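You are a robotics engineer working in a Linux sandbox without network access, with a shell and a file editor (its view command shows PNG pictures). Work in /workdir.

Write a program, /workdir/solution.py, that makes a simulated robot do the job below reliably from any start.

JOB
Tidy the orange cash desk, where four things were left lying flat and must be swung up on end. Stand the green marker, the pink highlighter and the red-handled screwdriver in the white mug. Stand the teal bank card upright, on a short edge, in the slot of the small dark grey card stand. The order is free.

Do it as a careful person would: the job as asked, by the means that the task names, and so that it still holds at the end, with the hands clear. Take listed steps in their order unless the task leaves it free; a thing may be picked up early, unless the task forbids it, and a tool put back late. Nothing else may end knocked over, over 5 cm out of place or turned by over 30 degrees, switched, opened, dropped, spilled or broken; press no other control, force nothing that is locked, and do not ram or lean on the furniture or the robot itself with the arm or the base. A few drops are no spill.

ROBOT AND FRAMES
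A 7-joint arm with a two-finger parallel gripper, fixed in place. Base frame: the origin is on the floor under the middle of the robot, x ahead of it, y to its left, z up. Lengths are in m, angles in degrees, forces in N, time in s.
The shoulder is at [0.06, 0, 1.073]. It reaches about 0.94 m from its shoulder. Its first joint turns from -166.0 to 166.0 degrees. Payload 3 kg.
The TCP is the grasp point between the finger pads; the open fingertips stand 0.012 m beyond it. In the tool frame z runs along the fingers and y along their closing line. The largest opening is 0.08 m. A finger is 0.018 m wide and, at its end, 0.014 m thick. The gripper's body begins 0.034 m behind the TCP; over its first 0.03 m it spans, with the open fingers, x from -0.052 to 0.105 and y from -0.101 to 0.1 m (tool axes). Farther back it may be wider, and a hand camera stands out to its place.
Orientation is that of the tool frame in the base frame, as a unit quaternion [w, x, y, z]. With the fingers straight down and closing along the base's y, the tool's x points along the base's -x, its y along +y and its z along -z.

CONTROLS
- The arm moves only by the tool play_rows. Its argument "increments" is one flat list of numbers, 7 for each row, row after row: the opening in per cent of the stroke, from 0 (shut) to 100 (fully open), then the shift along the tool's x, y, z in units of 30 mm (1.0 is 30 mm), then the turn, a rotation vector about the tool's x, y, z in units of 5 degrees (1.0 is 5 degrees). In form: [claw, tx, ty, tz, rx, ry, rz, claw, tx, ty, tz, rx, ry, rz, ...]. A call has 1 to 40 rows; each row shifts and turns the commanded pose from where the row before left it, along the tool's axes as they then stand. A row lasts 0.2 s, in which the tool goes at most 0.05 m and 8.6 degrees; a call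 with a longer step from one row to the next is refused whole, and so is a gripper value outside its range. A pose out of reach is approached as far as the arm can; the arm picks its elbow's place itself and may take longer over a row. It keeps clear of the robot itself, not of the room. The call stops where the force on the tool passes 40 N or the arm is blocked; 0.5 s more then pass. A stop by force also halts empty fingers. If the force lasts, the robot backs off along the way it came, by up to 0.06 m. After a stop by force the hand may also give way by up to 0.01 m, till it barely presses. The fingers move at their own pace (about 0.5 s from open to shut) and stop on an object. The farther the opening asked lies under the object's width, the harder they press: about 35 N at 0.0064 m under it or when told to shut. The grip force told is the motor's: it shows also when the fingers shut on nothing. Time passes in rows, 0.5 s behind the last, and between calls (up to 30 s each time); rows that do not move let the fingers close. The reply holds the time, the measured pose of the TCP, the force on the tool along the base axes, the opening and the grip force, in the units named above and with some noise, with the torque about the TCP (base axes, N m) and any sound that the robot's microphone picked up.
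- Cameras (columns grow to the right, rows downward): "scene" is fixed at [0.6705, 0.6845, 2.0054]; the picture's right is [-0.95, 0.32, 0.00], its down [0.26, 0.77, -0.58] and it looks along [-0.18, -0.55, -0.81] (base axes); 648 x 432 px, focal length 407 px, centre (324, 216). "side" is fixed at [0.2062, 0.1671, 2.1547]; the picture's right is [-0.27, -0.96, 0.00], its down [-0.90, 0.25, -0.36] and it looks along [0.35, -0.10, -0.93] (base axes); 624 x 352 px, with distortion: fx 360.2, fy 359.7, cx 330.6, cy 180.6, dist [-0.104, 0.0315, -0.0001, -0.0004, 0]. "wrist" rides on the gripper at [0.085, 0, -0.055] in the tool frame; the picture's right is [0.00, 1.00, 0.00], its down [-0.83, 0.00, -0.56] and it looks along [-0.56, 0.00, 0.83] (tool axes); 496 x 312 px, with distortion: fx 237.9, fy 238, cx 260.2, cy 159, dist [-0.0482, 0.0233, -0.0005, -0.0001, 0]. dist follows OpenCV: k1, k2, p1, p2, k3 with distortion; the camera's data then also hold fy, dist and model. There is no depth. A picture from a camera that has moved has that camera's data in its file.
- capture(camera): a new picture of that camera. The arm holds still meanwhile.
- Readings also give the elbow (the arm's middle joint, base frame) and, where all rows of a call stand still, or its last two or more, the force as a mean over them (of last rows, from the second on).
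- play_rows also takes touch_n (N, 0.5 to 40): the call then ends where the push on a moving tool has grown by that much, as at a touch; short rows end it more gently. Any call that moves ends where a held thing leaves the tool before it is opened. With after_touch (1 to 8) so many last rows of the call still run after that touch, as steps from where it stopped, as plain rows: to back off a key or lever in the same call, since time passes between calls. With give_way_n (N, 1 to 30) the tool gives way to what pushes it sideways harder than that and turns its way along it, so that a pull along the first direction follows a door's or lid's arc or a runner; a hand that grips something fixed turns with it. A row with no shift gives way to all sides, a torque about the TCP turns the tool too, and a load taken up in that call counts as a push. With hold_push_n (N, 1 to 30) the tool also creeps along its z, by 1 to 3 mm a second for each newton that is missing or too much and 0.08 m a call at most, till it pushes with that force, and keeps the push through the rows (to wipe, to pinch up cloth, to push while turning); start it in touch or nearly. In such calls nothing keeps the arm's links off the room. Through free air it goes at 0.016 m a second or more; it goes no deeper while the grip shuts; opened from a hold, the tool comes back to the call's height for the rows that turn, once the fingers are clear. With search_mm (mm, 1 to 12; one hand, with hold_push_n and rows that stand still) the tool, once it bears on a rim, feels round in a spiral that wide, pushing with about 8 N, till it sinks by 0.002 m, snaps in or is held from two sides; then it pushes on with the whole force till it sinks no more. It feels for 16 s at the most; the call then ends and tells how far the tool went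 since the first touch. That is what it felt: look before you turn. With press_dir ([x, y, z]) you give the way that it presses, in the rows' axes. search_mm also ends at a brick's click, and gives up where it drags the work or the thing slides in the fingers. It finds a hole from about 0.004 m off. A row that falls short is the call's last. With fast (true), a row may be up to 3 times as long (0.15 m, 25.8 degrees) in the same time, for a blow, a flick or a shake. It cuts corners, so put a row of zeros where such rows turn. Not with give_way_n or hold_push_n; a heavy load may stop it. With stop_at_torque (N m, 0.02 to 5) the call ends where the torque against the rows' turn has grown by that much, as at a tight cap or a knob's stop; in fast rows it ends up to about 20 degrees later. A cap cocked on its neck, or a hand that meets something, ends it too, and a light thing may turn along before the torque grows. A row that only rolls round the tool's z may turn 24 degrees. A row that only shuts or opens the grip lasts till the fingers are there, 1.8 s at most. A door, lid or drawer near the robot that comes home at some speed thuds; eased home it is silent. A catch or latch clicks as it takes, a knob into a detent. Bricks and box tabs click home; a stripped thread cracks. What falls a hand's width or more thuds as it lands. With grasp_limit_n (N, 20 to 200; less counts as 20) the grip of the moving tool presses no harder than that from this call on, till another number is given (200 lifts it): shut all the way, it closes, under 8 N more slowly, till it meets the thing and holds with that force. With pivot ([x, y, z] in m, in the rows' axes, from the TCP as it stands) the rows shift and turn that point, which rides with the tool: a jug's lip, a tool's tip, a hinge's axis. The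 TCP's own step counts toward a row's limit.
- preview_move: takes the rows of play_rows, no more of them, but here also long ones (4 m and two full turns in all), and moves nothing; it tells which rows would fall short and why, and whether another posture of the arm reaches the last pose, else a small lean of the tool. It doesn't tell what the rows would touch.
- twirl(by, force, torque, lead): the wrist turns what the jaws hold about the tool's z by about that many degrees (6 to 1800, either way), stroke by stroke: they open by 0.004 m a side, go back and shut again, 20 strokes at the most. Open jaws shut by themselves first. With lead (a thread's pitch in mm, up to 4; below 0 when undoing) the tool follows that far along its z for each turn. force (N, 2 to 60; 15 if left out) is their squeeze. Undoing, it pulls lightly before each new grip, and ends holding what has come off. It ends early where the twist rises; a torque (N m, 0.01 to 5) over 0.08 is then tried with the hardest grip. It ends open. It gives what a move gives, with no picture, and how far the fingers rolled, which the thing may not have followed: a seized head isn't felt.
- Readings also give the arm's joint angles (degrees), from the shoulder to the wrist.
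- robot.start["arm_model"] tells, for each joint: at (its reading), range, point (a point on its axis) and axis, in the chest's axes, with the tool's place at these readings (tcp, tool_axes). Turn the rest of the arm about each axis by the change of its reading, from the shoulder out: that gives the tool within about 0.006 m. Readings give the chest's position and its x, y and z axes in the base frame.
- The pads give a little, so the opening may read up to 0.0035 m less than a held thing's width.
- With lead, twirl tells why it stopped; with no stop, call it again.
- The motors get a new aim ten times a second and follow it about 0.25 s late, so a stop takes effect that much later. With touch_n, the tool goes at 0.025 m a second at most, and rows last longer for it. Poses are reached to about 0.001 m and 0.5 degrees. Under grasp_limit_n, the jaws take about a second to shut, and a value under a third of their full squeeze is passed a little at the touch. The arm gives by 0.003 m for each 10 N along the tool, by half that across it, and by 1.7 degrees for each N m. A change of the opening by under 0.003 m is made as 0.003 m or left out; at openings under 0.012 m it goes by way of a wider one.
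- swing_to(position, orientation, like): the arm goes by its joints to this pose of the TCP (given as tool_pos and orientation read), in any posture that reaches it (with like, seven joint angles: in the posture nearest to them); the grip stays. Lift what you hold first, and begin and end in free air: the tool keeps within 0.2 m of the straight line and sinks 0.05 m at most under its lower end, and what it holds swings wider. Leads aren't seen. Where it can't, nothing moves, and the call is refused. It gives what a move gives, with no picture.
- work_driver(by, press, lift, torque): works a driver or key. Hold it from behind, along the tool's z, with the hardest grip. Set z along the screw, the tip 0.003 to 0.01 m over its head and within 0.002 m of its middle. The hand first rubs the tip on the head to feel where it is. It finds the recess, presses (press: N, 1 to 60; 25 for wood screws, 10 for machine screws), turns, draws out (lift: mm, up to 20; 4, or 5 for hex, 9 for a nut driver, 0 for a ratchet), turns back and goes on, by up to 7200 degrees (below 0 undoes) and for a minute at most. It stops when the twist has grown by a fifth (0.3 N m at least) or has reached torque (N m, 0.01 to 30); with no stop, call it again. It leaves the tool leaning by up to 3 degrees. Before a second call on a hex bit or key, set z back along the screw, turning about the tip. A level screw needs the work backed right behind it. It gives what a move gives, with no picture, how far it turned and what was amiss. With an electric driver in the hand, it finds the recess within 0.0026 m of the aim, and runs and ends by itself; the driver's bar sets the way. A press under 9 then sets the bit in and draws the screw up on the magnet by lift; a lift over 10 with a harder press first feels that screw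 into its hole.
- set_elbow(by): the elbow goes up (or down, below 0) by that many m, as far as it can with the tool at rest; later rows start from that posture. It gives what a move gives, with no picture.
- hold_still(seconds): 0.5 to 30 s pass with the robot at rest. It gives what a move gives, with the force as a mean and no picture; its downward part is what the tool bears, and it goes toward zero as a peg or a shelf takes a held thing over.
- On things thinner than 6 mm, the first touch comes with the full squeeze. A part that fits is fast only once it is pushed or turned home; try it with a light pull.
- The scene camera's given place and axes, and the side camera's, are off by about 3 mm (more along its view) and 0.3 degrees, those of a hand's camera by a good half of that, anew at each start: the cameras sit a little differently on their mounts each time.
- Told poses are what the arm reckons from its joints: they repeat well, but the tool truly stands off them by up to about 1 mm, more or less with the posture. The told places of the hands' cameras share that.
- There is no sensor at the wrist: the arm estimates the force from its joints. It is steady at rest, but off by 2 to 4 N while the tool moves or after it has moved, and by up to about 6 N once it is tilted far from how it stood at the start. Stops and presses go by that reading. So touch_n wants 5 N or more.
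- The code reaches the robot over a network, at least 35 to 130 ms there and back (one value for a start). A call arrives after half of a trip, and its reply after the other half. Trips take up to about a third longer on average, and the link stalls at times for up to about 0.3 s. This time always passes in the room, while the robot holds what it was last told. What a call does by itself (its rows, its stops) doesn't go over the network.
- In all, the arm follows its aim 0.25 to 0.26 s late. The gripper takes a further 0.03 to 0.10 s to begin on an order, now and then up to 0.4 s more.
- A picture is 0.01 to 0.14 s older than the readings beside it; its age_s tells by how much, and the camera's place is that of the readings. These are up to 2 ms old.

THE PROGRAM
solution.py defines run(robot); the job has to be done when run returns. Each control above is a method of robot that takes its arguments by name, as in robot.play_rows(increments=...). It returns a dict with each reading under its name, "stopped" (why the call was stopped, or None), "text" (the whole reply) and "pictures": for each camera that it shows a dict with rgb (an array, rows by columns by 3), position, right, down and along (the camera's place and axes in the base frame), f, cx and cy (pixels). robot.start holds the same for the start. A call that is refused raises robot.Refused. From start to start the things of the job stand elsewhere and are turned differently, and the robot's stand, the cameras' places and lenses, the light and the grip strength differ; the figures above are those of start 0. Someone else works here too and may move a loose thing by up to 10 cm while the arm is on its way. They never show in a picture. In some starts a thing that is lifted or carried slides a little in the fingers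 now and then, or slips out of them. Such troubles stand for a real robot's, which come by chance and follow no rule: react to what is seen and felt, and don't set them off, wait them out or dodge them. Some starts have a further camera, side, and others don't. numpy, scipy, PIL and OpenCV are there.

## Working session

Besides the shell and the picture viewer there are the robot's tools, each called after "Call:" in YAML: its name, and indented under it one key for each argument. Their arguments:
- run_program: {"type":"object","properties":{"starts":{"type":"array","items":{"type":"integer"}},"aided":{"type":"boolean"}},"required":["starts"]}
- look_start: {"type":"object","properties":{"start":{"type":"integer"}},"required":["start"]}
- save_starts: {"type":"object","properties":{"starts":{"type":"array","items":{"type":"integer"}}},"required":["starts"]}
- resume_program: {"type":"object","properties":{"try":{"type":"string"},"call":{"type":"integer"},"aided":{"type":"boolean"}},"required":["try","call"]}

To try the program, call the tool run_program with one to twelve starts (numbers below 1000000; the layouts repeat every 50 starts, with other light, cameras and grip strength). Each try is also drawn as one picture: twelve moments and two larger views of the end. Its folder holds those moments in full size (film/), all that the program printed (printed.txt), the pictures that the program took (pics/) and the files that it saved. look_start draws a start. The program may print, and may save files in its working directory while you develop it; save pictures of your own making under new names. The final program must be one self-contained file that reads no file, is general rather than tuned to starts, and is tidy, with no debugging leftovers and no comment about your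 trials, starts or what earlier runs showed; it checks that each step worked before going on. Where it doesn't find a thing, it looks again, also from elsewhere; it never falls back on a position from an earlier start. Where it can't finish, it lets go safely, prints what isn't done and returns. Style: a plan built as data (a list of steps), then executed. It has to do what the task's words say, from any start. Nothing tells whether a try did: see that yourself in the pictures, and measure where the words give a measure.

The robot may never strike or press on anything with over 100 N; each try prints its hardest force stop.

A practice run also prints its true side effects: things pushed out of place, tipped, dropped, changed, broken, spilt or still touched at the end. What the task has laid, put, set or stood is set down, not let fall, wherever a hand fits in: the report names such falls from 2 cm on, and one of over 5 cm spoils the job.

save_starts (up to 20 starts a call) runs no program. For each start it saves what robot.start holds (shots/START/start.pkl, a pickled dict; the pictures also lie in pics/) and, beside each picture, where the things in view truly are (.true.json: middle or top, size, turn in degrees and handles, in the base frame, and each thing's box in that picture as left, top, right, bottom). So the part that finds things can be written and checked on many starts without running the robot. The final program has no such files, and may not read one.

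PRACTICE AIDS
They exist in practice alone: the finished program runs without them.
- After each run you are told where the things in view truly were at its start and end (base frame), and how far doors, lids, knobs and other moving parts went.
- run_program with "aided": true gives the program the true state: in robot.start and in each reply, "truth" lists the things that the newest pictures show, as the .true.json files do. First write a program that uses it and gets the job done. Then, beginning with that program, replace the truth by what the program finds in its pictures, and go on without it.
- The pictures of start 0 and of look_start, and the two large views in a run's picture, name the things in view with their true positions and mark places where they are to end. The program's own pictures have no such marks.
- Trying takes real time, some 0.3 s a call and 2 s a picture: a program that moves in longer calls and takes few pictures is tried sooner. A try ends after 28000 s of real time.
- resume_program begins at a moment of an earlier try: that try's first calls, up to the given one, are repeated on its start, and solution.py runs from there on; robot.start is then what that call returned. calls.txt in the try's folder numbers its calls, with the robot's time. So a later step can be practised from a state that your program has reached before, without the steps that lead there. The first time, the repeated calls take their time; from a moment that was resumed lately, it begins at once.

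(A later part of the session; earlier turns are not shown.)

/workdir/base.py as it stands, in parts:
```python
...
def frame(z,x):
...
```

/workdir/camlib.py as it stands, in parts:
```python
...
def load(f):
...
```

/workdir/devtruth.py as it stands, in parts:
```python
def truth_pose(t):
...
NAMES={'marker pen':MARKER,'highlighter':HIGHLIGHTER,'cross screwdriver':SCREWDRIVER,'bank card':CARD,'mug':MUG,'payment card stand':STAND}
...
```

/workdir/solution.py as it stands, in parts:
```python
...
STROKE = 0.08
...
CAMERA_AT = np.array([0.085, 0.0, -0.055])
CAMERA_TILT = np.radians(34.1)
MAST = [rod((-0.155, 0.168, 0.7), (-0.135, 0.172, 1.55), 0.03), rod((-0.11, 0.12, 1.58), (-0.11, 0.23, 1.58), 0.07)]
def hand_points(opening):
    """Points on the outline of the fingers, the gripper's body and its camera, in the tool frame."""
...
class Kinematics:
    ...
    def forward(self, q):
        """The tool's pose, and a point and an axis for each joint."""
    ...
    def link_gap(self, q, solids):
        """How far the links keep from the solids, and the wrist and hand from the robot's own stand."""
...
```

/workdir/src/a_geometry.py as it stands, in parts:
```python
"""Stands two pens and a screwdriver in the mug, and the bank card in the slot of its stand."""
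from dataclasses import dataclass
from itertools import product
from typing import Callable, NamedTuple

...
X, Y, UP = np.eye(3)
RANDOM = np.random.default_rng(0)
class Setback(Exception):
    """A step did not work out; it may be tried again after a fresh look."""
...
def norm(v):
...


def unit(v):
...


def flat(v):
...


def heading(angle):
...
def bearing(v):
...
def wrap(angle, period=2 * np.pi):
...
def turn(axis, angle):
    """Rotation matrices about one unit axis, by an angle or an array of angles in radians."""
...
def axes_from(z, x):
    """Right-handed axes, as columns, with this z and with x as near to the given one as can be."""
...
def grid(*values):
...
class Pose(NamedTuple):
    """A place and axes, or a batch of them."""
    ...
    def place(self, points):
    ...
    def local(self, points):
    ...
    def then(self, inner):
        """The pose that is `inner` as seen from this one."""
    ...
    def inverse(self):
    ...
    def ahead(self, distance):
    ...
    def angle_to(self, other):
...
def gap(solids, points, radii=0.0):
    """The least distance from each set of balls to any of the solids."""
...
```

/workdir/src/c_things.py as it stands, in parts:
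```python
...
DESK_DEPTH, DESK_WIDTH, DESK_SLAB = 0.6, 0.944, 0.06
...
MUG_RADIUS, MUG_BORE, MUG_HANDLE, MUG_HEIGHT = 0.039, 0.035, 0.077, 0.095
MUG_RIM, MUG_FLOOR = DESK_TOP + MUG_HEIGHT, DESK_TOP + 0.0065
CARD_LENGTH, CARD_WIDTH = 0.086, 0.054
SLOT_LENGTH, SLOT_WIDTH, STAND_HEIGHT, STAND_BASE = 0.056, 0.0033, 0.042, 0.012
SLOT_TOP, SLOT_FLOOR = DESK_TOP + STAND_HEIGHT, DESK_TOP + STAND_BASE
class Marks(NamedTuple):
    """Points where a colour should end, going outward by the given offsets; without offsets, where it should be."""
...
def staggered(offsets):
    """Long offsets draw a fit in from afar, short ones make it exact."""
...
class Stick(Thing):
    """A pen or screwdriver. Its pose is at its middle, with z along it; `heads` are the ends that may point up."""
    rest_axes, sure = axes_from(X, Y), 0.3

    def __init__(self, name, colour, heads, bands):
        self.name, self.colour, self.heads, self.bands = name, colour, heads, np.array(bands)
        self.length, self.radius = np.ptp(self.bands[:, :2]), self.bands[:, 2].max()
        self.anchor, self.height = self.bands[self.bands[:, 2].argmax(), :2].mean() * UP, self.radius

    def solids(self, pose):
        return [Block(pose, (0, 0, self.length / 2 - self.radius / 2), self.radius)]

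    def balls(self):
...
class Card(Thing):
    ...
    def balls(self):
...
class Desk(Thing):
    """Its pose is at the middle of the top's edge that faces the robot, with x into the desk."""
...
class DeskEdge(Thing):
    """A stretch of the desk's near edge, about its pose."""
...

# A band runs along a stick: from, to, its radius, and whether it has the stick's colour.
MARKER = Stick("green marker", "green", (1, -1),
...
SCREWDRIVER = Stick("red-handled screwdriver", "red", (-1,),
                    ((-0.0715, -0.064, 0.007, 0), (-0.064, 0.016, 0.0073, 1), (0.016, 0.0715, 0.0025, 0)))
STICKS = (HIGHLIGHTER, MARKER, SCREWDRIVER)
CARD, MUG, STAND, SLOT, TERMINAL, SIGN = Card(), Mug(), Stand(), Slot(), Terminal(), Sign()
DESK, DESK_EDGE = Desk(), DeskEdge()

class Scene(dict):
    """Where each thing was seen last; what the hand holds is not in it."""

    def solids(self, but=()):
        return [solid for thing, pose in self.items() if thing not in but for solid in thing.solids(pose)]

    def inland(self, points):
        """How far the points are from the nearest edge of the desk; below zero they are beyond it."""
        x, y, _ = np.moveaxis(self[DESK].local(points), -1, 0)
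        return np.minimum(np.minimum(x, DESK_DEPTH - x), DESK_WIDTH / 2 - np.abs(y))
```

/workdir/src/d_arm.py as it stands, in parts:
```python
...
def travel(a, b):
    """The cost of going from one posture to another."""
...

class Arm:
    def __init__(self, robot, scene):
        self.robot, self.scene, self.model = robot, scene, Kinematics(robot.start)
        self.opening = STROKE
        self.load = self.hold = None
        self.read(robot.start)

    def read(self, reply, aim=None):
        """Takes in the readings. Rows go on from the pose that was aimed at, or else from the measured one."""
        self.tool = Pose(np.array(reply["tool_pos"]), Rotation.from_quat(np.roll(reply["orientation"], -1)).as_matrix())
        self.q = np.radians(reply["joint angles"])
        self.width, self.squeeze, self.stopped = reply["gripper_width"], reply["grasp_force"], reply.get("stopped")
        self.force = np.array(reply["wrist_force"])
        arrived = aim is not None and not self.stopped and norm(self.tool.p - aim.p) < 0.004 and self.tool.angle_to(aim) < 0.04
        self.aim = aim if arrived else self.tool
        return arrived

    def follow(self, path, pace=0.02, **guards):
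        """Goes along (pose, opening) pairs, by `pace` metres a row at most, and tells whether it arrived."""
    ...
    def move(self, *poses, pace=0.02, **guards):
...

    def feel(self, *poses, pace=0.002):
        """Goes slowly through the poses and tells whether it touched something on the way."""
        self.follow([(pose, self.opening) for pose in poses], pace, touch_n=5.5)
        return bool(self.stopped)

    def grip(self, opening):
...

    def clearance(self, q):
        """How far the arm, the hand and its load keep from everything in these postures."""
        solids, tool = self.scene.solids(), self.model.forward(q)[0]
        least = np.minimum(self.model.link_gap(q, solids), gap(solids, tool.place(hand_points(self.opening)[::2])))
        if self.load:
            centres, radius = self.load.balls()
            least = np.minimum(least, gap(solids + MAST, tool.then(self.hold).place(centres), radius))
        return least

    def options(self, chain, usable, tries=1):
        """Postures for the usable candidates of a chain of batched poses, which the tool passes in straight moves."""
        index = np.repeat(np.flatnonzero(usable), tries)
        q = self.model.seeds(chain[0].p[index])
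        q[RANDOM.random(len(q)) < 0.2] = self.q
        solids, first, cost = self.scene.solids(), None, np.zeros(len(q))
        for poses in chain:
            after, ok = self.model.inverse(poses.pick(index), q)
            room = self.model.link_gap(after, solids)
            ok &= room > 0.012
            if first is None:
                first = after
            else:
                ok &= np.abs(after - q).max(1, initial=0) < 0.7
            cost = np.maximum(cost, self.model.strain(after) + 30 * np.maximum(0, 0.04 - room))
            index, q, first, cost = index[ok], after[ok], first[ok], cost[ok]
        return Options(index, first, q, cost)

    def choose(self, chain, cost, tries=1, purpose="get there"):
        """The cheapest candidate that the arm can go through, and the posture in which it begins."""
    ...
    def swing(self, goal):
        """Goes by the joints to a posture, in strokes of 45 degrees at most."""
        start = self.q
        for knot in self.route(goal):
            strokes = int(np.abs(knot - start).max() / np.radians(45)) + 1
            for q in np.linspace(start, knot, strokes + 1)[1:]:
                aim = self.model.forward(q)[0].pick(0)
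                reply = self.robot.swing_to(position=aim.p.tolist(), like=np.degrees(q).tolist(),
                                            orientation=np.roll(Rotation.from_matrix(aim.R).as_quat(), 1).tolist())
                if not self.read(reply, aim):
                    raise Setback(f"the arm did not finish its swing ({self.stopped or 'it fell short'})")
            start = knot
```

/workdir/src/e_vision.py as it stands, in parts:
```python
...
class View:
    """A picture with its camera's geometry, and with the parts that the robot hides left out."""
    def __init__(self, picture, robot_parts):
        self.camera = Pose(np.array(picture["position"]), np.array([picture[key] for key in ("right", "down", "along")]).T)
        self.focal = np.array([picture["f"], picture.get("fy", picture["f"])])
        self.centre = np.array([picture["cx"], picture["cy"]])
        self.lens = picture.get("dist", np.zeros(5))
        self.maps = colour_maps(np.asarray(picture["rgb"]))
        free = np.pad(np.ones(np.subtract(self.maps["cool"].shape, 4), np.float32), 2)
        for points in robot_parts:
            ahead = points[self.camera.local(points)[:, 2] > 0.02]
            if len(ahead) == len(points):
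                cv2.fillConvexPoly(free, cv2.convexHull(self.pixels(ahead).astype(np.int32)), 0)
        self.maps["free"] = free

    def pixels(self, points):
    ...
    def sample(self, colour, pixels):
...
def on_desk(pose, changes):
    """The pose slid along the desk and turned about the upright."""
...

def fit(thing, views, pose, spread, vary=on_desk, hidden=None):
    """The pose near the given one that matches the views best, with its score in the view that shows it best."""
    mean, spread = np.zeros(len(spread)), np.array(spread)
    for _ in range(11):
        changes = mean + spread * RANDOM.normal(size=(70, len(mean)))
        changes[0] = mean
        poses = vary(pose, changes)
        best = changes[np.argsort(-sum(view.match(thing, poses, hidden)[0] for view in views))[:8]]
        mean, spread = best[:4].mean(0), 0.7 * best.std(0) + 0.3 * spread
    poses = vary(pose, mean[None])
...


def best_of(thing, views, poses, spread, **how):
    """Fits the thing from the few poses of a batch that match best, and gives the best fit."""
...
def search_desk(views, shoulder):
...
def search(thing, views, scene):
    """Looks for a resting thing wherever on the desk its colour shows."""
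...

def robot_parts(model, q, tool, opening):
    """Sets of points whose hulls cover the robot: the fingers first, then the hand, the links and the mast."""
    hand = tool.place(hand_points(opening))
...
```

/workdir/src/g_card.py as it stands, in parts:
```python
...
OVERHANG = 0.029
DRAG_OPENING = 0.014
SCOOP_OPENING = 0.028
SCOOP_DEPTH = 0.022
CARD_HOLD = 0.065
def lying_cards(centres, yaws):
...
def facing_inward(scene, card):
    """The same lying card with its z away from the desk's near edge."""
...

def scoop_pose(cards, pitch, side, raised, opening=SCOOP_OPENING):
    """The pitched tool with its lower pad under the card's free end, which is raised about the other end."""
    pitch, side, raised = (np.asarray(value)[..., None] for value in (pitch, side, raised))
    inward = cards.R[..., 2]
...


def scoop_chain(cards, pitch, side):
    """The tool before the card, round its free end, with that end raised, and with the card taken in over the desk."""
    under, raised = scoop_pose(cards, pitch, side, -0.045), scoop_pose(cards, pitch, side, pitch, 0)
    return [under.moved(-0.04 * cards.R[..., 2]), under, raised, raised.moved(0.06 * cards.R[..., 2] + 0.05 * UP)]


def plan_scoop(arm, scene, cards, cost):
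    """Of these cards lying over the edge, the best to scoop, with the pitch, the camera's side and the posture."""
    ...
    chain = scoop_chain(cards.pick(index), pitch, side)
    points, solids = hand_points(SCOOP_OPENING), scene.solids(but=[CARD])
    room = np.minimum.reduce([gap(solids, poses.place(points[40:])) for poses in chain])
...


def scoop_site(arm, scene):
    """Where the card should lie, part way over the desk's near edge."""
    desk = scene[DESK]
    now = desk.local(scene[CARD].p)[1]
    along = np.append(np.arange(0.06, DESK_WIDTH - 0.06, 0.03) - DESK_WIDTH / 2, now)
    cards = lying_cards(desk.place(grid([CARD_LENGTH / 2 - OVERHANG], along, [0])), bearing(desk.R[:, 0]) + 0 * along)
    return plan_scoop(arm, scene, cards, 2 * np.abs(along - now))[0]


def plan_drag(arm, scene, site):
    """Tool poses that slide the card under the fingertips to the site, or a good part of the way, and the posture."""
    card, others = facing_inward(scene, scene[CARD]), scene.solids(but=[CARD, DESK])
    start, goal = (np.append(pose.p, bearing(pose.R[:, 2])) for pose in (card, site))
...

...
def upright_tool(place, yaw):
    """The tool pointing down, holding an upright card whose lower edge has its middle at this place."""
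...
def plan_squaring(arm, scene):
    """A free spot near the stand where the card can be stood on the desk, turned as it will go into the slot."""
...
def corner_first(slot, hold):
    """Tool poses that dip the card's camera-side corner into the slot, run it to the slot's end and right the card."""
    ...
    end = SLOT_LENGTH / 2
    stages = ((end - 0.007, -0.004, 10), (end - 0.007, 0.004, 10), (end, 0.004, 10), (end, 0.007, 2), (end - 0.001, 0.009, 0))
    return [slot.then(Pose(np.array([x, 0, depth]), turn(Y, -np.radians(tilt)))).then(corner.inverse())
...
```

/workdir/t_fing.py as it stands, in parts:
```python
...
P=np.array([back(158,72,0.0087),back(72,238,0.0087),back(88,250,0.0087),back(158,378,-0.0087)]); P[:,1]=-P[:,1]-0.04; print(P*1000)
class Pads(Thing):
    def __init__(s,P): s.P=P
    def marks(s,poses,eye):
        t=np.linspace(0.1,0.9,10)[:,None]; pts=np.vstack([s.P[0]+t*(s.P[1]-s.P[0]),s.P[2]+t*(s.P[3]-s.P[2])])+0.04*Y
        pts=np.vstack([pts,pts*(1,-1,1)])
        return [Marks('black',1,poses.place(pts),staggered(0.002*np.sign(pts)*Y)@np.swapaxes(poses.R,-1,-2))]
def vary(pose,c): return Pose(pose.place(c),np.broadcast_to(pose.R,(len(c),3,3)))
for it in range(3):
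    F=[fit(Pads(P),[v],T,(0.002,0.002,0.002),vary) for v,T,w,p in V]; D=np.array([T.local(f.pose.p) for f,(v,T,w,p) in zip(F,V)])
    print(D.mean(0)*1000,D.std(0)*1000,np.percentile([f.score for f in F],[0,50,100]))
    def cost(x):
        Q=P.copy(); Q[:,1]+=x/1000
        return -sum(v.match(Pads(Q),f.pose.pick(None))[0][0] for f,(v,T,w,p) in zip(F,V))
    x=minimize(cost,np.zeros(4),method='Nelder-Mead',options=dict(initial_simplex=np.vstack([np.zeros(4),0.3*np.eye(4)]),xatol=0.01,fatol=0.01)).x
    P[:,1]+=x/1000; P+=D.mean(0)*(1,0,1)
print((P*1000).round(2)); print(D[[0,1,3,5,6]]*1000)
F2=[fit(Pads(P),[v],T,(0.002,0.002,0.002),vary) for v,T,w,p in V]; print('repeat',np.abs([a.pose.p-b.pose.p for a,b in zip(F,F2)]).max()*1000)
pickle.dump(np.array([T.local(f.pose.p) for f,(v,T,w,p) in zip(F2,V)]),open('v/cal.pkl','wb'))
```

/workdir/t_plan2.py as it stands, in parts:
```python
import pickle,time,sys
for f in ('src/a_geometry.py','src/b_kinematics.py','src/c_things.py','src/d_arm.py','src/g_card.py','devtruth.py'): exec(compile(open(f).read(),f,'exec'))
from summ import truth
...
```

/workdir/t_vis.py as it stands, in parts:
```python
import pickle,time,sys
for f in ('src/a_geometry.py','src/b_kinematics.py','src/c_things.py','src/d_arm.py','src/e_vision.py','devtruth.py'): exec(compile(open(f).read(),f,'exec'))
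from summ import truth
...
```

```bash
cd /workdir && python3 - <<'E'
s=open('src/a_geometry.py').read()
s=s.replace("from dataclasses import dataclass\nfrom itertools import product\n","from collections import Counter\n")
open('src/a_geometry.py','w').write(s)

s=open('src/c_things.py').read()
s=s.replace('''# A band runs along''','''class Pads(Thing):
    """The seams between the dark pads and the white fingers of the open gripper. Its pose is the tool's."""
    name, sure = "finger pads", 0.5

    def marks(self, poses, eye):
        seam = np.vstack([np.linspace((0.0087, 0.0086, 0.0085), (0.0087, 0.0086, -0.003), 10),
                          np.linspace((0.007, 0.0072, -0.0052), (-0.007, 0.0076, -0.0048), 10)]) + STROKE / 2 * Y
        seams = np.vstack([seam, seam * (1, -1, 1)])
        return [Marks("black", 1.0, poses.place(seams), staggered(0.002 * np.sign(seams[:, 1:2]) * poses.R[:, None, :, 1]))]


class CardEdge(Thing):
    """The held card as the hand camera sees it: edge on, as a dark line that ends at its lower corner."""
    name, sure = "edge of the card", 0.08

    def marks(self, poses, eye):
        def line(start, stop):
            points = poses.place(grid([CARD_WIDTH / 2], [0], CARD_LENGTH / 2 + np.linspace(start, stop, 40)))
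            aside = np.resize([0.001, -0.001], (40, 1)) * poses.R[:, None, :, 1]
            return points + 1.38 * aside, aside

        return [Marks("unlit", 0.5, *line(-0.03, 0)), Marks("unlit", 0.5, *line(-0.004, 0)), Marks("unlit", -0.5, *line(0, 0.004))]


# A band runs along''').replace("DESK, DESK_EDGE = Desk(), DeskEdge()","DESK, DESK_EDGE, PADS, CARD_EDGE = Desk(), DeskEdge(), Pads(), CardEdge()")
s=s.replace('''    """Where each thing was seen last; what the hand holds is not in it."""
''','''    """Where each thing was seen last, and which things stand where they should. What the hand holds is not in it."""

    def __init__(self):
        super().__init__()
        self.standing = set()
''')
open('src/c_things.py','w').write(s)

s=open('src/e_vision.py').read()
s=s.replace('np.array([picture["cx"], picture["cy"]])','np.array([picture["cx"], picture["cy"]]) - 0.5')
s=s.replace('''def fit(thing''','''def shifted(pose, changes):
    """The pose moved along as many of its own axes as there are changes."""
    return Pose(pose.p + changes @ pose.R.T[:changes.shape[1]], np.tile(pose.R, (len(changes), 1, 1)))


def fit(thing''')
s+='''class Eyes:
    """Takes the pictures, moving the hand camera where needed, and keeps the scene up to date."""

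    def __init__(self, robot, arm, scene):
        self.robot, self.arm, self.scene = robot, arm, scene
        self.fixed_cameras = [name for name in robot.start["pictures"] if name != "wrist"]
        self.mount_error = np.zeros(3)

    def view(self, camera="wrist"):
        arm = self.arm
        parts = robot_parts(arm.model, arm.q, arm.tool, arm.width)[:2 if camera == "wrist" else None]
        if arm.load in STICKS:
            corners = grid((-1, 1), (-1, 1), (-1, 1)) * (arm.load.radius, arm.load.radius, arm.load.length / 2)
            parts.append(arm.tool.then(arm.hold).place(corners))
        view = View(self.robot.capture(camera=camera)["pictures"][camera], parts)
        if camera == "wrist":
            view.camera = view.camera.moved(-arm.tool.R @ self.mount_error)
        return view

    def fixed_views(self):
        return [self.view(camera) for camera in self.fixed_cameras]

    def calibrate(self):
        """Learns from the open fingers how the hand camera sits on its mount."""
        self.arm.grip(STROKE)
        pads = fit(PADS, [self.view()], self.arm.tool, (0.002, 0.002, 0.002), shifted)
        if pads.score > PADS.sure:
            self.mount_error += self.arm.tool.local(pads.pose.p)

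    def look_at(self, target, distance=0.25, along=-UP):
        """A view of the target from the hand camera, as nearly along the given direction as the arm allows."""
        arm, count = self.arm, 300
        sight = unit(unit(along) + RANDOM.normal(size=(count, 3)) * (0.8, 0.8, 0) * RANDOM.random((count, 1)))
        away = distance * RANDOM.uniform(1, 1.5, (count, 1))
        past_load = turn(X, 0.3 * (arm.load in STICKS))
        axes = axes_from(sight, heading(RANDOM.uniform(-np.pi, np.pi, count))) @ past_load @ turn(Y, CAMERA_TILT - 0.17)
        tools = Pose(target - away * sight - axes @ CAMERA_AT, axes)
        cost = 2 * norm(sight - unit(along)) ** 2 + 4 * away[:, 0]
        arm.swing(arm.choose([tools], np.where(arm.hand_room(tools) > 0.045, cost, np.inf), 2, "take a look")[1])
        return self.view()

    def sweep(self, views=()):
        """Views that cover the whole desk. The hand stays high, as it is not known what stands there."""
        views, close = [*views, *self.fixed_views()], []
        known = self.scene.get(DESK)
        desk = known or search_desk(views, self.arm.model.shoulder).pose
        try:
            for spot in grid((0, -0.31, 0.31), (0.15, 0.42), [0])[:, [1, 0, 2]]:
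                patch = desk.place(spot + grid((-0.13, 0, 0.13), (-0.14, 0, 0.14), (0, 0.08)))
                if np.mean(sum(view.sample("free", view.pixels(patch)) for view in close) > 0) < 0.95:
                    self.scene[DESK] = desk.moved(0.15 * UP)
                    close.append(self.look_at(desk.place(spot)[0], 0.42))
                    desk = known or search_desk(views + close, self.arm.model.shoulder).pose
        finally:
            self.scene[DESK] = desk
        return views + close

    def survey(self):
        self.scene.clear()
        views = self.sweep([self.view()])
        for thing in (TERMINAL, MUG, STAND, SIGN, CARD, *STICKS):
            sighting = search(thing, views, self.scene)
            if sighting.score > thing.sure:
                self.scene[thing] = sighting.pose

    def moved_things(self, things, views):
        """Those of the resting things that the views show in another place, which is then noted."""
        moved = []
        for thing in things:
            here = fit(thing, views, self.scene[thing], (0.003, 0.003, 0.02))
            if here.score < thing.sure or norm(here.pose.p - self.scene[thing].p) > 0.015:
                there = search(thing, views, self.scene)
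                if there.score > thing.sure + 0.05 and 0.015 < norm(there.pose.p - self.scene[thing].p) < 0.15:
                    self.scene[thing] = there.pose
                    moved.append(thing)
        return moved

    def find(self, thing):
        """Measures a resting thing from near by and gives that view. If it is gone, the search widens."""
        for gather in (None, self.fixed_views, self.sweep):
            if gather:
                guess = search(thing, gather(), self.scene)
                if guess.score > 0.7 * thing.sure:
                    self.scene[thing] = guess.pose
            for _ in range(2 if thing in self.scene else 0):
                expected = self.scene[thing]
                view = self.look_at(expected.place(thing.anchor * (thing is MUG))[0])
                sighting = search(thing, [view], self.scene)
                if sighting.score < thing.sure:
                    break
                self.scene[thing] = sighting.pose
                if norm(sighting.pose.p - expected.p) < 0.04:
                    return view
        self.scene.pop(thing, None)
        raise Setback(f"cannot see the {thing.name}")

    def confirm(self, thing):
        """A last look from just above a lying thing."""
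        expected = self.scene[thing]
        sighting = fit(thing, [self.view()], expected, (0.003, 0.003, 0.03))
        across, _, along = np.abs(expected.local(sighting.pose.p))
        if sighting.score < 0.8 * thing.sure or across > 0.004 or along > 0.012 or expected.angle_to(sighting.pose) > 0.1:
            raise Setback(f"the {thing.name} is no longer where it was")

    def look_into_mug(self, sticks):
        """Measures the mug from two sides, and notes which of these sticks stand in it, and how."""
        scene, views = self.scene, [self.find(MUG)]
        first = unit(scene[MUG].p - views[0].camera.p)
        aside = np.cross(UP, unit(flat(scene[MUG].p - self.arm.model.shoulder)))
        views.append(self.look_at(scene[MUG].p + MUG_HEIGHT * UP, along=first - np.copysign(0.6, first @ aside) * aside))
        scene[MUG] = fit(MUG, views, scene[MUG], (0.002, 0.002, 1.0)).pose
        for stick in sticks:
            sighting = search_in_mug(stick, views, scene[MUG], scene.get(stick) if stick in scene.standing else None)
            if sighting.score > stick.sure_in_mug:
                scene[stick] = sighting.pose
                scene.standing.add(stick)
            elif stick in scene.standing:
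                scene.standing.remove(stick)
                del scene[stick]


'''
s=s.replace('''def robot_parts''','''def search_in_mug(stick, views, mug, expected):
    """Looks for a stick that stands in the mug. It is placed by where it meets the floor and passes the rim."""
    def within(offsets):
        return offsets * np.minimum(1, (MUG_BORE - stick.radius) / np.maximum(norm(offsets), 1e-9))[:, None]

    def leaning(head, crossings):
        foot, rim = (np.pad(within(part), ((0, 0), (0, 1))) for part in (crossings[:, :2], crossings[:, 2:]))
        axis = unit(rim - foot + (MUG_RIM - MUG_FLOOR) * UP)
        return Pose(flat(mug.p) + foot + MUG_FLOOR * UP + stick.length / 2 * axis, axes_from(head * axis, X))

    def vary(pose, changes):
        axis = pose.R[:, 2]
        crossings = [(pose.p + axis * (level - pose.p[2]) / axis[2] - mug.p)[:2] for level in (MUG_FLOOR, MUG_RIM)]
        return leaning(np.sign(axis[2]), np.ravel(crossings) + changes)

    def hidden(points, eye):
        at_rim = points + (eye - points) * (MUG_RIM - points[..., 2:]) / (eye[2] - points[..., 2:])
        return (points[..., 2] < MUG_RIM) & (norm(flat(at_rim - mug.p)) > MUG_BORE)

    count, spread = 3000, (0.003, 0.003, 0.003, 0.003)
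    poses = leaning(RANDOM.choice((-1, 1), (count, 1)), RANDOM.normal(size=(count, 4)) * (0.015, 0.015, 0.04, 0.04))
    found = best_of(stick, views, poses, spread, vary=vary, hidden=hidden)
    if expected is None:
        return found
    near = fit(stick, views, expected, spread, vary, hidden)
    return near if near.score > 0.85 * found.score else found


def robot_parts''')
open('src/e_vision.py','w').write(s)
s=open('src/c_things.py').read()
s=s.replace("    rest_axes, sure = axes_from(X, Y), 0.3\n","    rest_axes, sure, sure_in_mug = axes_from(X, Y), 0.3, 0.25\n")
open('src/c_things.py','w').write(s)

s=open('src/d_arm.py').read()
a=s.index("    def clearance(self, q):"); b=s.index("    def options(")
s=s[:a]+'''    def take(self, thing, hold):
        self.load, self.hold = thing, hold
        del self.scene[thing]

    def release(self, opening):
        self.scene[self.load], self.load = self.tool.then(self.hold), None
        self.grip(opening)

    def hand_room(self, tools):
        """How far the hand and its load keep from everything at these poses."""
        solids = self.scene.solids()
        least = gap(solids, tools.place(hand_points(self.opening)))
        if self.load:
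            centres, radius = self.load.balls()
            least = np.minimum(least, gap(solids + MAST, tools.then(self.hold).place(centres), radius))
        return least

    def clearance(self, q):
        return np.minimum(self.model.link_gap(q, self.scene.solids()), self.hand_room(self.model.forward(q)[0]))

'''+s[b:]
s=s.replace('''        self.load = self.hold = None
        self.read(robot.start)
''','''        self.load = self.hold = None
        self.read(robot.start)
        self.haven = self.tool
''').replace('''class Arm:
''','''class Arm:
    """Moves the robot. `hold` is the load's pose in the tool frame; `haven` is a free pose straight back from here."""

''')
s=s.replace('''        self.force = np.array(reply["wrist_force"])
''','''        if "left the tool" in (self.stopped or "") or (self.load in STICKS and self.width < 0.003):
            self.load = None
''')
s=s.replace('''                if not self.read(reply, aim):
''','''                arrived = self.read(reply, aim)
                self.haven = self.aim
                if not arrived:
''')
open('src/d_arm.py','w').write(s)

s=open('src/g_card.py').read()
s=s.replace("SCOOP_OPENING = 0.028\n","")
s=s.replace('''def scoop_pose(cards, pitch, side, raised, opening=SCOOP_OPENING):''','''def scoop_opening(pitch):
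    """An opening that lets the upper fingertip pass over the card."""
    return (0.013 + SCOOP_DEPTH * np.sin(pitch)) / np.cos(pitch)


def scoop_pose(cards, pitch, side, raised, opening):''')
s=s.replace("pitch, side, raised = (np.asarray(value)[..., None] for value in (pitch, side, raised))","pitch, side, raised, opening = (np.asarray(value)[..., None] for value in (pitch, side, raised, opening))")
s=s.replace("    under, raised = scoop_pose(cards, pitch, side, -0.045), scoop_pose(cards, pitch, side, pitch, 0)\n","    under, raised = scoop_pose(cards, pitch, side, -0.035, scoop_opening(pitch)), scoop_pose(cards, pitch, side, pitch, 0)\n")
s=s.replace("hand_points(SCOOP_OPENING)","hand_points(0.04)")
a=s.index("def scoop_site"); b=s.index("def plan_drag")
s=s[:a]+'''def scoop_site(arm, scene):
    """Where the card should lie, part way over the desk's near edge, in the desk's frame."""
    desk = scene[DESK]
    now = desk.local(scene[CARD].p)[1]
    along, yaw = grid(now + np.arange(-30, 31) * 0.025, np.radians([-20, -10, 0, 10, 20])).T
    cost = np.where(np.abs(along) < DESK_WIDTH / 2 - 0.08, 2 * np.abs(along - now) + np.abs(yaw), np.inf)
    places = np.outer(along, Y) + (CARD_LENGTH / 2 - OVERHANG) * X
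    cards = lying_cards(desk.place(places), bearing(desk.R[:, 0]) + yaw)
    return desk.inverse().then(plan_scoop(arm, scene, cards.pick(np.isfinite(cost)), cost[np.isfinite(cost)])[0])


'''+s[b:]
s=s.replace("(end, 0.004, 10), (end, 0.007, 2)","(end - 0.0003, 0.004, 10), (end - 0.0003, 0.007, 2)")
open('src/g_card.py','w').write(s)
E
cat > src/f_sticks.py <<'E'
# ---------------------------------------------------------------- planning for the pens and the screwdriver

def stick_opening(stick):
    return 2 * stick.radius + 0.012


def lying_grasps(scene, stick, head, tilt, inset, roll):
    """Tool poses on a lying stick, `inset` from its head and tilted back over it; below zero the camera trails."""
    pose = scene[stick]
    down = -head[:, None] * unit(flat(pose.R[:, 2]))
    side, lean = np.where(tilt < 0, -1, 1)[:, None], np.abs(tilt)[:, None]
    axes = axes_from(np.sin(lean) * down - np.cos(lean) * UP, side * down)
    axes = Rotation.from_rotvec(roll[:, None] * down).as_matrix() @ axes
    centred = Pose(pose.p - (stick.length / 2 - inset[:, None]) * down, axes)
    raising = np.cross(axes[..., 1], down)
    lowest = centred.place(hand_points(stick_opening(stick))[:40])[..., 2].min(1, keepdims=True)
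    return centred.moved(raising / raising[:, 2:] * (pose.p[2] - stick.radius + 0.0012 - lowest))


def grasp_options(arm, scene, stick, grasps, tries):
    """The ways to come down on the grasps from above, with their costs."""
    points = grasps.place(hand_points(stick_opening(stick)))
    room = np.minimum(gap(scene.solids(but=[stick]), points[:, 40:]) - 0.003,
                      gap(scene.solids(but=[stick, DESK, CARD]), points[:, :40]))
    found = arm.options([grasps.moved(0.06 * UP), grasps], room > 0.001, tries)
    cost = found.cost + 0.3 * travel(found.first, arm.q) + 150 * np.maximum(0, 0.009 - room[found.index])
    return found._replace(cost=cost)


def mug_seats(arm, scene, stick, holds):
    """Chains of tool poses, one for each hold, that stand a stick in the mug leaning to the rim, and their costs."""
    count, centre = len(holds.p), flat(scene[MUG].p)
    outward = heading(RANDOM.uniform(-np.pi, np.pi, count))
    offset = RANDOM.uniform(0.006, 0.013, (count, 1)) + 0.004 * (stick is SCREWDRIVER)
    axis = unit((MUG_BORE - stick.radius - 0.004 - offset) * outward + (MUG_RIM - MUG_FLOOR) * UP)
    standing = Pose(centre + offset * outward + MUG_FLOOR * UP + stick.length / 2 * axis,
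                    axes_from(np.sign(holds.inverse().p[:, 2:]) * axis, heading(RANDOM.uniform(-np.pi, np.pi, count))))
    seats = standing.then(holds.inverse())
    above = seats.moved((MUG_RIM - MUG_FLOOR + (0.075 if scene.standing & set(STICKS) else 0.035)) * UP)
    clear = seats.ahead(-0.04).moved(0.03 * UP)

    points, solids = hand_points(stick_opening(stick)), scene.solids(but=[stick])
    fellows = [solid for other in scene.standing for solid in other.solids(scene[other])]
    room = np.minimum.reduce([gap(solids, seats.place(points[40:])), gap(fellows, seats.place(points[:40])),
                              gap(solids, seats.place(points[:40])) + 0.015, gap(solids, clear.place(points))])
    centres, radius = stick.balls()
    spacing = np.minimum.reduce([gap(fellows, standing.place(centres) + rise * UP, radius) for rise in (0, 0.05, 0.1)])
    # The first ones lean away from the robot, which leaves the near side for the hand with the next.
    behind = outward @ unit(centre - flat(arm.model.shoulder))
    tidy = np.abs(behind - 0.5) * (len(scene.standing & set(STICKS)) < len(STICKS) - 1)
    cost = 60 * np.maximum(0, 0.025 - room) + 150 * np.maximum(0, 0.004 - spacing) + tidy
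    return [above, seats, clear], np.where((room > 0.006) & (spacing > -0.008), cost, np.inf)


def plan_pick(arm, scene, stick):
    """A grasp near one end from which the stick can be stood in the mug, and the posture above it; or nothing."""
    deepest = stick.length - (MUG_RIM - MUG_FLOOR) - 0.021
    kinds = grid(stick.heads, np.radians([-30, -20, -10, -1, 1, 10, 20, 30, 38, 45]),
                 np.unique(np.minimum([0.014, 0.02, 0.026], deepest)), [0])
    grasps = lying_grasps(scene, stick, *kinds.T)
    picks = grasp_options(arm, scene, stick, grasps, 12)
    if not len(picks.index):
        return None
    kind = RANDOM.choice(np.unique(picks.index), 3000)
    chain, seat_cost = mug_seats(arm, scene, stick, grasps.inverse().then(scene[stick]).pick(kind))
    seat_cost -= 20 * np.minimum(kinds[kind, 2], 0.02)
    facing = (chain[1].R[..., 2] * unit(flat(chain[1].p - arm.model.shoulder))).sum(1) > -0.1
    places = arm.options(chain, np.isfinite(seat_cost) & facing)
    total = picks.cost[:, None] + places.cost + seat_cost[places.index] + travel(picks.first[:, None], places.first)
    total[picks.index[:, None] != kind[places.index]] = np.inf
    if not np.isfinite(total).any():
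        return None
    best = total.min(1).argmin()
    return grasps.pick(picks.index[best]), picks.first[best]


def plan_any_pick(arm, scene, stick):
    """A grasp anywhere on the stick's thick part, good enough to lay it elsewhere, and the posture above it."""
    kinds = grid((-1, 1), np.radians([-30, -15, -1, 1, 15, 30, 40, 50]), np.arange(0.008, stick.length, 0.012),
                 np.radians([-8, 0, 8]))
    along = kinds[:, 0] * (stick.length / 2 - kinds[:, 2])
    thick = stick.bands[stick.bands[:, 2] > 0.005, :2]
    kinds = kinds[(along > thick.min() + 0.006) & (along < thick.max() - 0.006)]
    grasps = lying_grasps(scene, stick, *kinds.T)
    picks = grasp_options(arm, scene, stick, grasps, 4)
    if not len(picks.index):
        raise Setback(f"found no way to grasp the {stick.name}")
    best = np.argmin(picks.cost + 5 * np.abs(kinds[picks.index, 3]) + 5 * norm(grasps.p[picks.index] - scene[stick].p))
    return grasps.pick(picks.index[best]), picks.first[best]


def plan_laying(arm, scene):
    """A tool pose that lays the held stick where it is easy to take, and the posture above it."""
    stick, count = arm.load, 1200
    spots = scene[DESK].place(RANDOM.uniform((0.08, 0.1 - DESK_WIDTH / 2, 0), (0.45, DESK_WIDTH / 2 - 0.1, 0), (count, 3)))
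    lying = stick.resting(spots, RANDOM.uniform(-np.pi, np.pi, count))
    upward = arm.hold.R.T @ np.cross(arm.hold.R[:, 2], Y) * -np.sign(arm.hold.R[0, 2])
    lying = Pose(lying.p, axes_from(lying.R[..., 2], UP) @ axes_from(UP, upward).T)
    tools, others = lying.then(arm.hold.inverse()), scene.solids(but=[DESK])
    space = gap(others, lying.place(stick.balls()[0]))
    outward = flat(spots - arm.model.shoulder)
    cost = (20 * np.maximum(0, 0.12 - space) + 4 * np.abs(norm(outward) - 0.56)
            + stick.heads[0] * (lying.R[..., 2] * unit(outward)).sum(1))
    usable = (space > 0.03) & (gap(others, tools.place(hand_points(stick_opening(stick)))) > 0.015)
    best, posture = arm.choose([tools.moved(0.06 * UP), tools], np.where(usable, cost, np.inf), 2, f"lay the {stick.name} down")
    return tools.pick(best), posture


E
cat > src/h_job.py <<'E'
# ---------------------------------------------------------------- the steps

class Job:
    """Each step checks its own outcome and raises a Setback where that is not as it should be."""

    def __init__(self, robot):
        self.scene = Scene()
        self.arm = Arm(robot, self.scene)
        self.eyes = Eyes(robot, self.arm, self.scene)

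    def survey(self, desk):
        self.eyes.calibrate()
        self.eyes.survey()
        if TERMINAL not in self.scene:
            raise Setback(f"cannot make out what is on the {desk.name}")

    def locate(self, thing):
        """Notes what was moved meanwhile, then measures where the thing is to go and where it lies."""
        scene, eyes = self.scene, self.eyes
        resting = [other for other in scene if other is not DESK and other not in scene.standing]
        moved = eyes.moved_things(resting, eyes.fixed_views())
        if thing is CARD:
            eyes.find(STAND)
            if CARD not in scene:
                eyes.look_at_slot()
        elif thing not in scene:
            eyes.look_into_mug([stick for stick in STICKS if stick in scene.standing or stick is thing])
        elif MUG in moved or MUG not in scene or not scene.standing:
            eyes.look_into_mug([stick for stick in STICKS if stick in scene.standing])
        if thing in STICKS and thing not in scene.standing:
            eyes.find(thing)

    def grasp(self, stick, grasp, posture):
        arm = self.arm
        arm.grip(stick_opening(stick))
        arm.swing(posture)
        arm.move(grasp.moved(0.028 * UP), pace=0.01)
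        self.eyes.confirm(stick)
        arm.feel(grasp)
        if norm(arm.tool.p - grasp.p) > 0.004:
            raise Setback(f"something is in the way above the {stick.name}")
        arm.grip(0)
        if abs(arm.width - 2 * stick.radius + 0.001) > 0.0045:
            arm.grip(stick_opening(stick))
            raise Setback(f"the fingers missed the {stick.name}")
        arm.take(stick, grasp.inverse().then(self.scene[stick]))
        arm.move(arm.haven, pace=0.01)
        self.need_load(stick)

    def need_load(self, thing):
        if self.arm.load is not thing:
            raise Setback(f"the {thing.name} slipped out of the fingers")

    def pick_up(self, stick):
        """Takes the stick by one end. Where it lies too awkwardly for that, it is first laid in a better place."""
        pick = plan_pick(self.arm, self.scene, stick)
        if pick is None:
            self.grasp(stick, *plan_any_pick(self.arm, self.scene, stick))
            self.set_down()
            self.eyes.find(stick)
            pick = plan_pick(self.arm, self.scene, stick)
        if pick is None:
            raise Setback(f"found no way to take the {stick.name} to the mug")
        self.grasp(stick, *pick)

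    def set_down(self):
        """Sets what the hand holds down on a free part of the desk."""
        arm = self.arm
        spot, posture = (plan_squaring if arm.load is CARD else plan_laying)(arm, self.scene)
        arm.swing(posture)
        arm.feel(spot)
        if arm.load:
            arm.release(0.03)
        arm.move(arm.haven, pace=0.01)

    def stand_in_mug(self, stick):
        arm, scene, eyes = self.arm, self.scene, self.eyes
        chain, cost = mug_seats(arm, scene, stick, arm.hold.pick(None).pick([0] * 3000))
        best, posture = arm.choose(chain, cost, 1, f"stand the {stick.name} in the mug")
        _, seat, clear = (poses.pick(best) for poses in chain)
        arm.swing(posture)
        self.need_load(stick)
        for goal in (seat.moved((MUG_RIM - MUG_FLOOR + 0.015) * UP), seat.moved(-0.003 * UP)):
            arm.feel(goal)
            self.need_load(stick)
            if eyes.moved_things([MUG], eyes.fixed_views()):
                raise Setback("the mug was moved")
            if norm(arm.tool.p - goal.p) > 0.012:
                raise Setback(f"the {stick.name} met something on its way into the mug")
        arm.release(stick_opening(stick))
        scene.standing.add(stick)
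        arm.haven = clear
        arm.move(arm.aim.ahead(-0.025), clear, pace=0.008)

    def check_mug(self, stick):
        self.eyes.look_into_mug([other for other in STICKS if other in self.scene.standing])
        if stick not in self.scene.standing:
            raise Setback(f"the {stick.name} does not stand in the mug")

    def slide_over_edge(self, card):
        """Slides the card under the fingertips until one end sticks out over the desk's edge."""
        arm, scene, site = self.arm, self.scene, None
        arm.grip(DRAG_OPENING)
        for _ in range(8):
            self.eyes.measure_edge(self.eyes.find(card))
            scene[card] = facing_inward(scene, scene[card])
            site = site or scoop_site(arm, scene)
            goal = scene[DESK].then(site)
            inward, along, _ = scene[DESK].local(scene[card].p) - site.p
            if -0.004 < inward < 0.0025 and abs(along) < 0.008 and goal.angle_to(scene[card]) < 0.07:
                return
            press, stop, posture = plan_drag(arm, scene, goal)
            arm.swing(posture)
            arm.move(press.moved(0.02 * UP), pace=0.01)
            self.eyes.confirm(card)
            if arm.feel(press.moved(0.002 * UP)):
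                raise Setback("something is in the way above the card")
            arm.drag(press, stop)
        raise Setback("the card does not follow the fingers")

    def scoop_up(self, card):
        """Slips one finger under the card's free end, raises that end till it lies along the pads, and grips."""
        arm, scene = self.arm, self.scene
        lying, pitch, side, posture = plan_scoop(arm, scene, scene[card].pick(None), np.zeros(1))
        _, under, _, taken = scoop_chain(lying, pitch, side)
        opening = scoop_opening(pitch)
        arm.grip(opening)
        arm.swing(posture)
        if self.eyes.moved_things([card], self.eyes.fixed_views()):
            raise Setback("the card was moved")
        arm.feel(under)
        if norm(arm.tool.p - under.p) > 0.005:
            raise Setback("the fingers met something at the desk's edge")
        arm.haven = taken
        arm.move(*[scoop_pose(lying, pitch, side, raised, opening) for raised in np.linspace(0, pitch, 7)], pace=0.004)
        narrowing = [*np.arange(opening, 0.012, -0.004), 0.012, 0]
        arm.follow([(scoop_pose(lying, pitch, side, pitch, width), width) for width in narrowing], 0.003)
        arm.grip(0)
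        arm.take(card, Pose((CARD_LENGTH / 2 - 0.003) * UP, np.eye(3)))
        arm.move(taken, pace=0.01)
        left_behind = fit(card, self.eyes.fixed_views(), lying, (0.005, 0.005, 0.05))
        if left_behind.score > 0.55 and norm(left_behind.pose.p - lying.p) < 0.02 and arm.width < 0.0004:
            raise Setback("the card seems to have stayed on the desk")

    def square_up(self, card):
        """Stands the card on the desk, lets it settle on its edge, grips it anew and measures it in the hand."""
        arm = self.arm
        spot, posture = plan_squaring(arm, self.scene)
        arm.swing(posture)
        arm.feel(spot)
        self.need_load(card)
        arm.grip(0.012)
        arm.feel(spot)
        arm.grip(0)
        arm.move(spot.moved(0.015 * UP), pace=0.005)
        holds = Pose(grid(np.arange(-0.02, 0.021, 0.002), np.arange(-0.003, 0.0031, 0.0005), [CARD_HOLD - CARD_LENGTH / 2]), np.eye(3))
        edge = best_of(CARD_EDGE, [self.eyes.view()], shifted(arm.tool, holds.p), (0.001, 0.0003), vary=shifted)
        arm.hold = arm.tool.inverse().then(edge.pose)
        if edge.score < CARD_EDGE.sure:
            arm.feel(spot)
            arm.load = None
            arm.grip(0.03)
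            raise Setback("the card is not in the fingers")
        arm.move(arm.haven, pace=0.01)

    def stand_in_slot(self, card):
        arm, scene = self.arm, self.scene
        slot = self.find_slot()
        way = corner_first(slot, arm.hold)
        slip = arm.settle(way[0], CARD_HOLD * UP + CARD_WIDTH / 2 * X)
        arm.feel(*[pose.moved(slip) for pose in (*way[1:], way[-1].ahead(0.024))])
        self.need_load(card)
        if abs(arm.tool.ahead(CARD_HOLD).p[2] - SLOT_FLOOR) > 0.005:
            raise Setback("the card did not go down the slot")
        arm.release(0.03)
        scene.standing.add(card)
        arm.haven = arm.aim.ahead(-0.07)
        arm.move(arm.haven, pace=0.01)

    def find_slot(self):
        """Brings the card just beside the slot and measures that: z is down, x along it as the tool's."""
        arm, scene = self.arm, self.scene
        for _ in range(3):
            yaw = bearing(arm.tool.R[:, 0])
            yaw += wrap(bearing(scene[STAND].R[:, 0]) - yaw, np.pi)
            beside = upright_tool(scene[STAND].p + (STAND_HEIGHT + 0.008) * UP + 0.008 * heading(yaw + np.pi / 2), yaw)
            arm.swing(arm.choose([beside.moved(0.025 * UP).pick(None), beside.pick(None)], np.zeros(1), 30, "reach the stand")[1])
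            arm.move(beside, pace=0.008)
            view = self.eyes.view()
            expected, sighting = scene[STAND], search_slot(view, scene[STAND])
            if sighting.score > SLOT.sure:
                scene[STAND] = sighting.pose
                yaw += wrap(bearing(sighting.pose.R[:, 0]) - yaw, np.pi)
                if norm(sighting.pose.p - expected.p) < 0.004:
                    return Pose(sighting.pose.p + STAND_HEIGHT * UP, axes_from(-UP, heading(yaw)))
            arm.move(arm.haven, pace=0.01)
            if sighting.score <= SLOT.sure:
                self.eyes.find(STAND)
        raise Setback("cannot see the slot")

    def check_slot(self, card):
        self.eyes.look_at_slot()
        if card not in self.scene.standing:
            raise Setback("the card does not stand in the slot")

    def check_all(self, _):
        """A last look at both places; it leaves the hand clear of everything."""
        self.eyes.look_into_mug([stick for stick in STICKS if stick in self.scene.standing])

    def recover(self, give_up):
        """Backs out to free air. With a stick in hand the mug is measured anew, or else the load is set down."""
        arm = self.arm
        if norm(arm.haven.p - arm.tool.p) > 0.003:
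            arm.follow([(arm.haven, arm.opening)], 0.006)
        if arm.load and give_up:
            self.set_down()
        elif arm.load in STICKS:
            self.eyes.look_into_mug([stick for stick in STICKS if stick in self.scene.standing])


# ---------------------------------------------------------------- the plan

class Step(NamedTuple):
    action: Callable
    thing: Thing
    loaded: bool = False
    check: bool = False


def make_plan(things):
    plan = []
    for thing in things:
        if thing is CARD:
            plan += [Step(Job.locate, CARD), Step(Job.slide_over_edge, CARD), Step(Job.scoop_up, CARD),
                     Step(Job.square_up, CARD, loaded=True), Step(Job.stand_in_slot, CARD, loaded=True),
                     Step(Job.check_slot, CARD, check=True)]
        else:
            plan += [Step(Job.locate, thing), Step(Job.pick_up, thing), Step(Job.stand_in_mug, thing, loaded=True),
                     Step(Job.check_mug, thing, check=True)]
    return plan + [Step(Job.check_all, MUG)]


def execute(plan, job, troubles):
    """Runs the steps. After a setback a thing's steps start over, or go on from the carry while it is still held."""
    setbacks, at = Counter(), 0
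    while at < len(plan):
        step = plan[at]
        at += 1
        if setbacks[step.thing] >= 6 or (step.thing in job.scene.standing and not step.check):
            continue
        try:
            step.action(job, step.thing)
        except troubles as trouble:
            print(f"{step.thing.name}, {step.action.__name__}: {trouble}")
            setbacks[step.thing] += 1
            try:
                job.recover(give_up=setbacks[step.thing] % 3 == 0 or not step.loaded and step.thing is not CARD)
            except troubles as further:
                print(f"while backing out: {further}")
            at = next(i for i, other in enumerate(plan) if other.thing is step.thing and (other.loaded or not job.arm.load))


def run(robot):
    job, things = Job(robot), [*STICKS, CARD]
    plan = [Step(Job.survey, DESK)] + make_plan(things)
    for _ in range(2):
        execute(plan, job, (Setback, robot.Refused))
        left = [thing for thing in things if thing not in job.scene.standing]
        if not left:
            print("All four things stand where they should.")
            return
        plan = make_plan(left)
    print("Not done: " + ", ".join(thing.name for thing in left))
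E
python3 - <<'E'
s=open('/workdir/src/e_vision.py').read()
s=s.rstrip('\n')+'''

    def measure_edge(self, view):
        """Corrects the desk's place by its edge near the card, if that is in the view."""
        desk = self.scene[DESK]
        inward, along, _ = desk.local(self.scene[CARD].p)
        edge = fit(DESK_EDGE, [view], desk.moved(along * desk.R[:, 1]), (0.004,), shifted)
        if edge.score > DESK_EDGE.sure:
            self.scene[DESK] = desk.moved(desk.local(edge.pose.p)[0] * desk.R[:, 0])
        elif inward < 0.07:
            raise Setback("cannot see the desk's edge")

    def look_at_slot(self):
        """Looks at the stand from its side and notes whether the card stands in it."""
        stand = self.scene[STAND]
        upright = Pose(stand.p + (STAND_BASE + CARD_LENGTH / 2) * UP, stand.R)
        across = stand.R[:, 1] * np.sign(stand.R[:, 1] @ (stand.p - self.arm.model.shoulder))
        view = self.look_at(upright.p, along=across - UP)
        sighting = fit(CARD, [view], upright, (0.002, 0.002, 0.02), hidden=lambda points, _: points[..., 2] < SLOT_TOP + 0.004)
        if sighting.score > CARD.sure and norm(sighting.pose.p - upright.p) < 0.012:
            self.scene[CARD] = upright
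            self.scene.standing.add(CARD)
        else:
            self.scene.pop(CARD, None)
            self.scene.standing.discard(CARD)


'''
s=s.replace('''def search_in_mug''','''def search_slot(view, stand):
    changes = RANDOM.normal(size=(1500, 3)) * (0.003, 0.003, 0.03)
    return best_of(SLOT, [view], on_desk(stand, changes), (0.001, 0.001, 0.015))


def search_in_mug''')
open('/workdir/src/e_vision.py','w').write(s)
E
cat > devwrap.py <<'E'


# ================= development wrapper: logging only
import pickle, sys, time, traceback
_real_run=run
def run(robot):
    out=open('out.txt','w',buffering=1); keep=sys.stdout; sys.stdout=out; np.set_printoptions(suppress=True,linewidth=200,precision=3)
    LOG=[]; T={}; J={}; t0=time.process_time()
    def note(tr):
        for t in tr or []:
            if t['name'] in NAMES: T[NAMES[t['name']]]=t
    note(robot.start.get('truth'))
    class Rb:
        start=robot.start; Refused=robot.Refused
        def __getattr__(s,n):
            def call(**kw):
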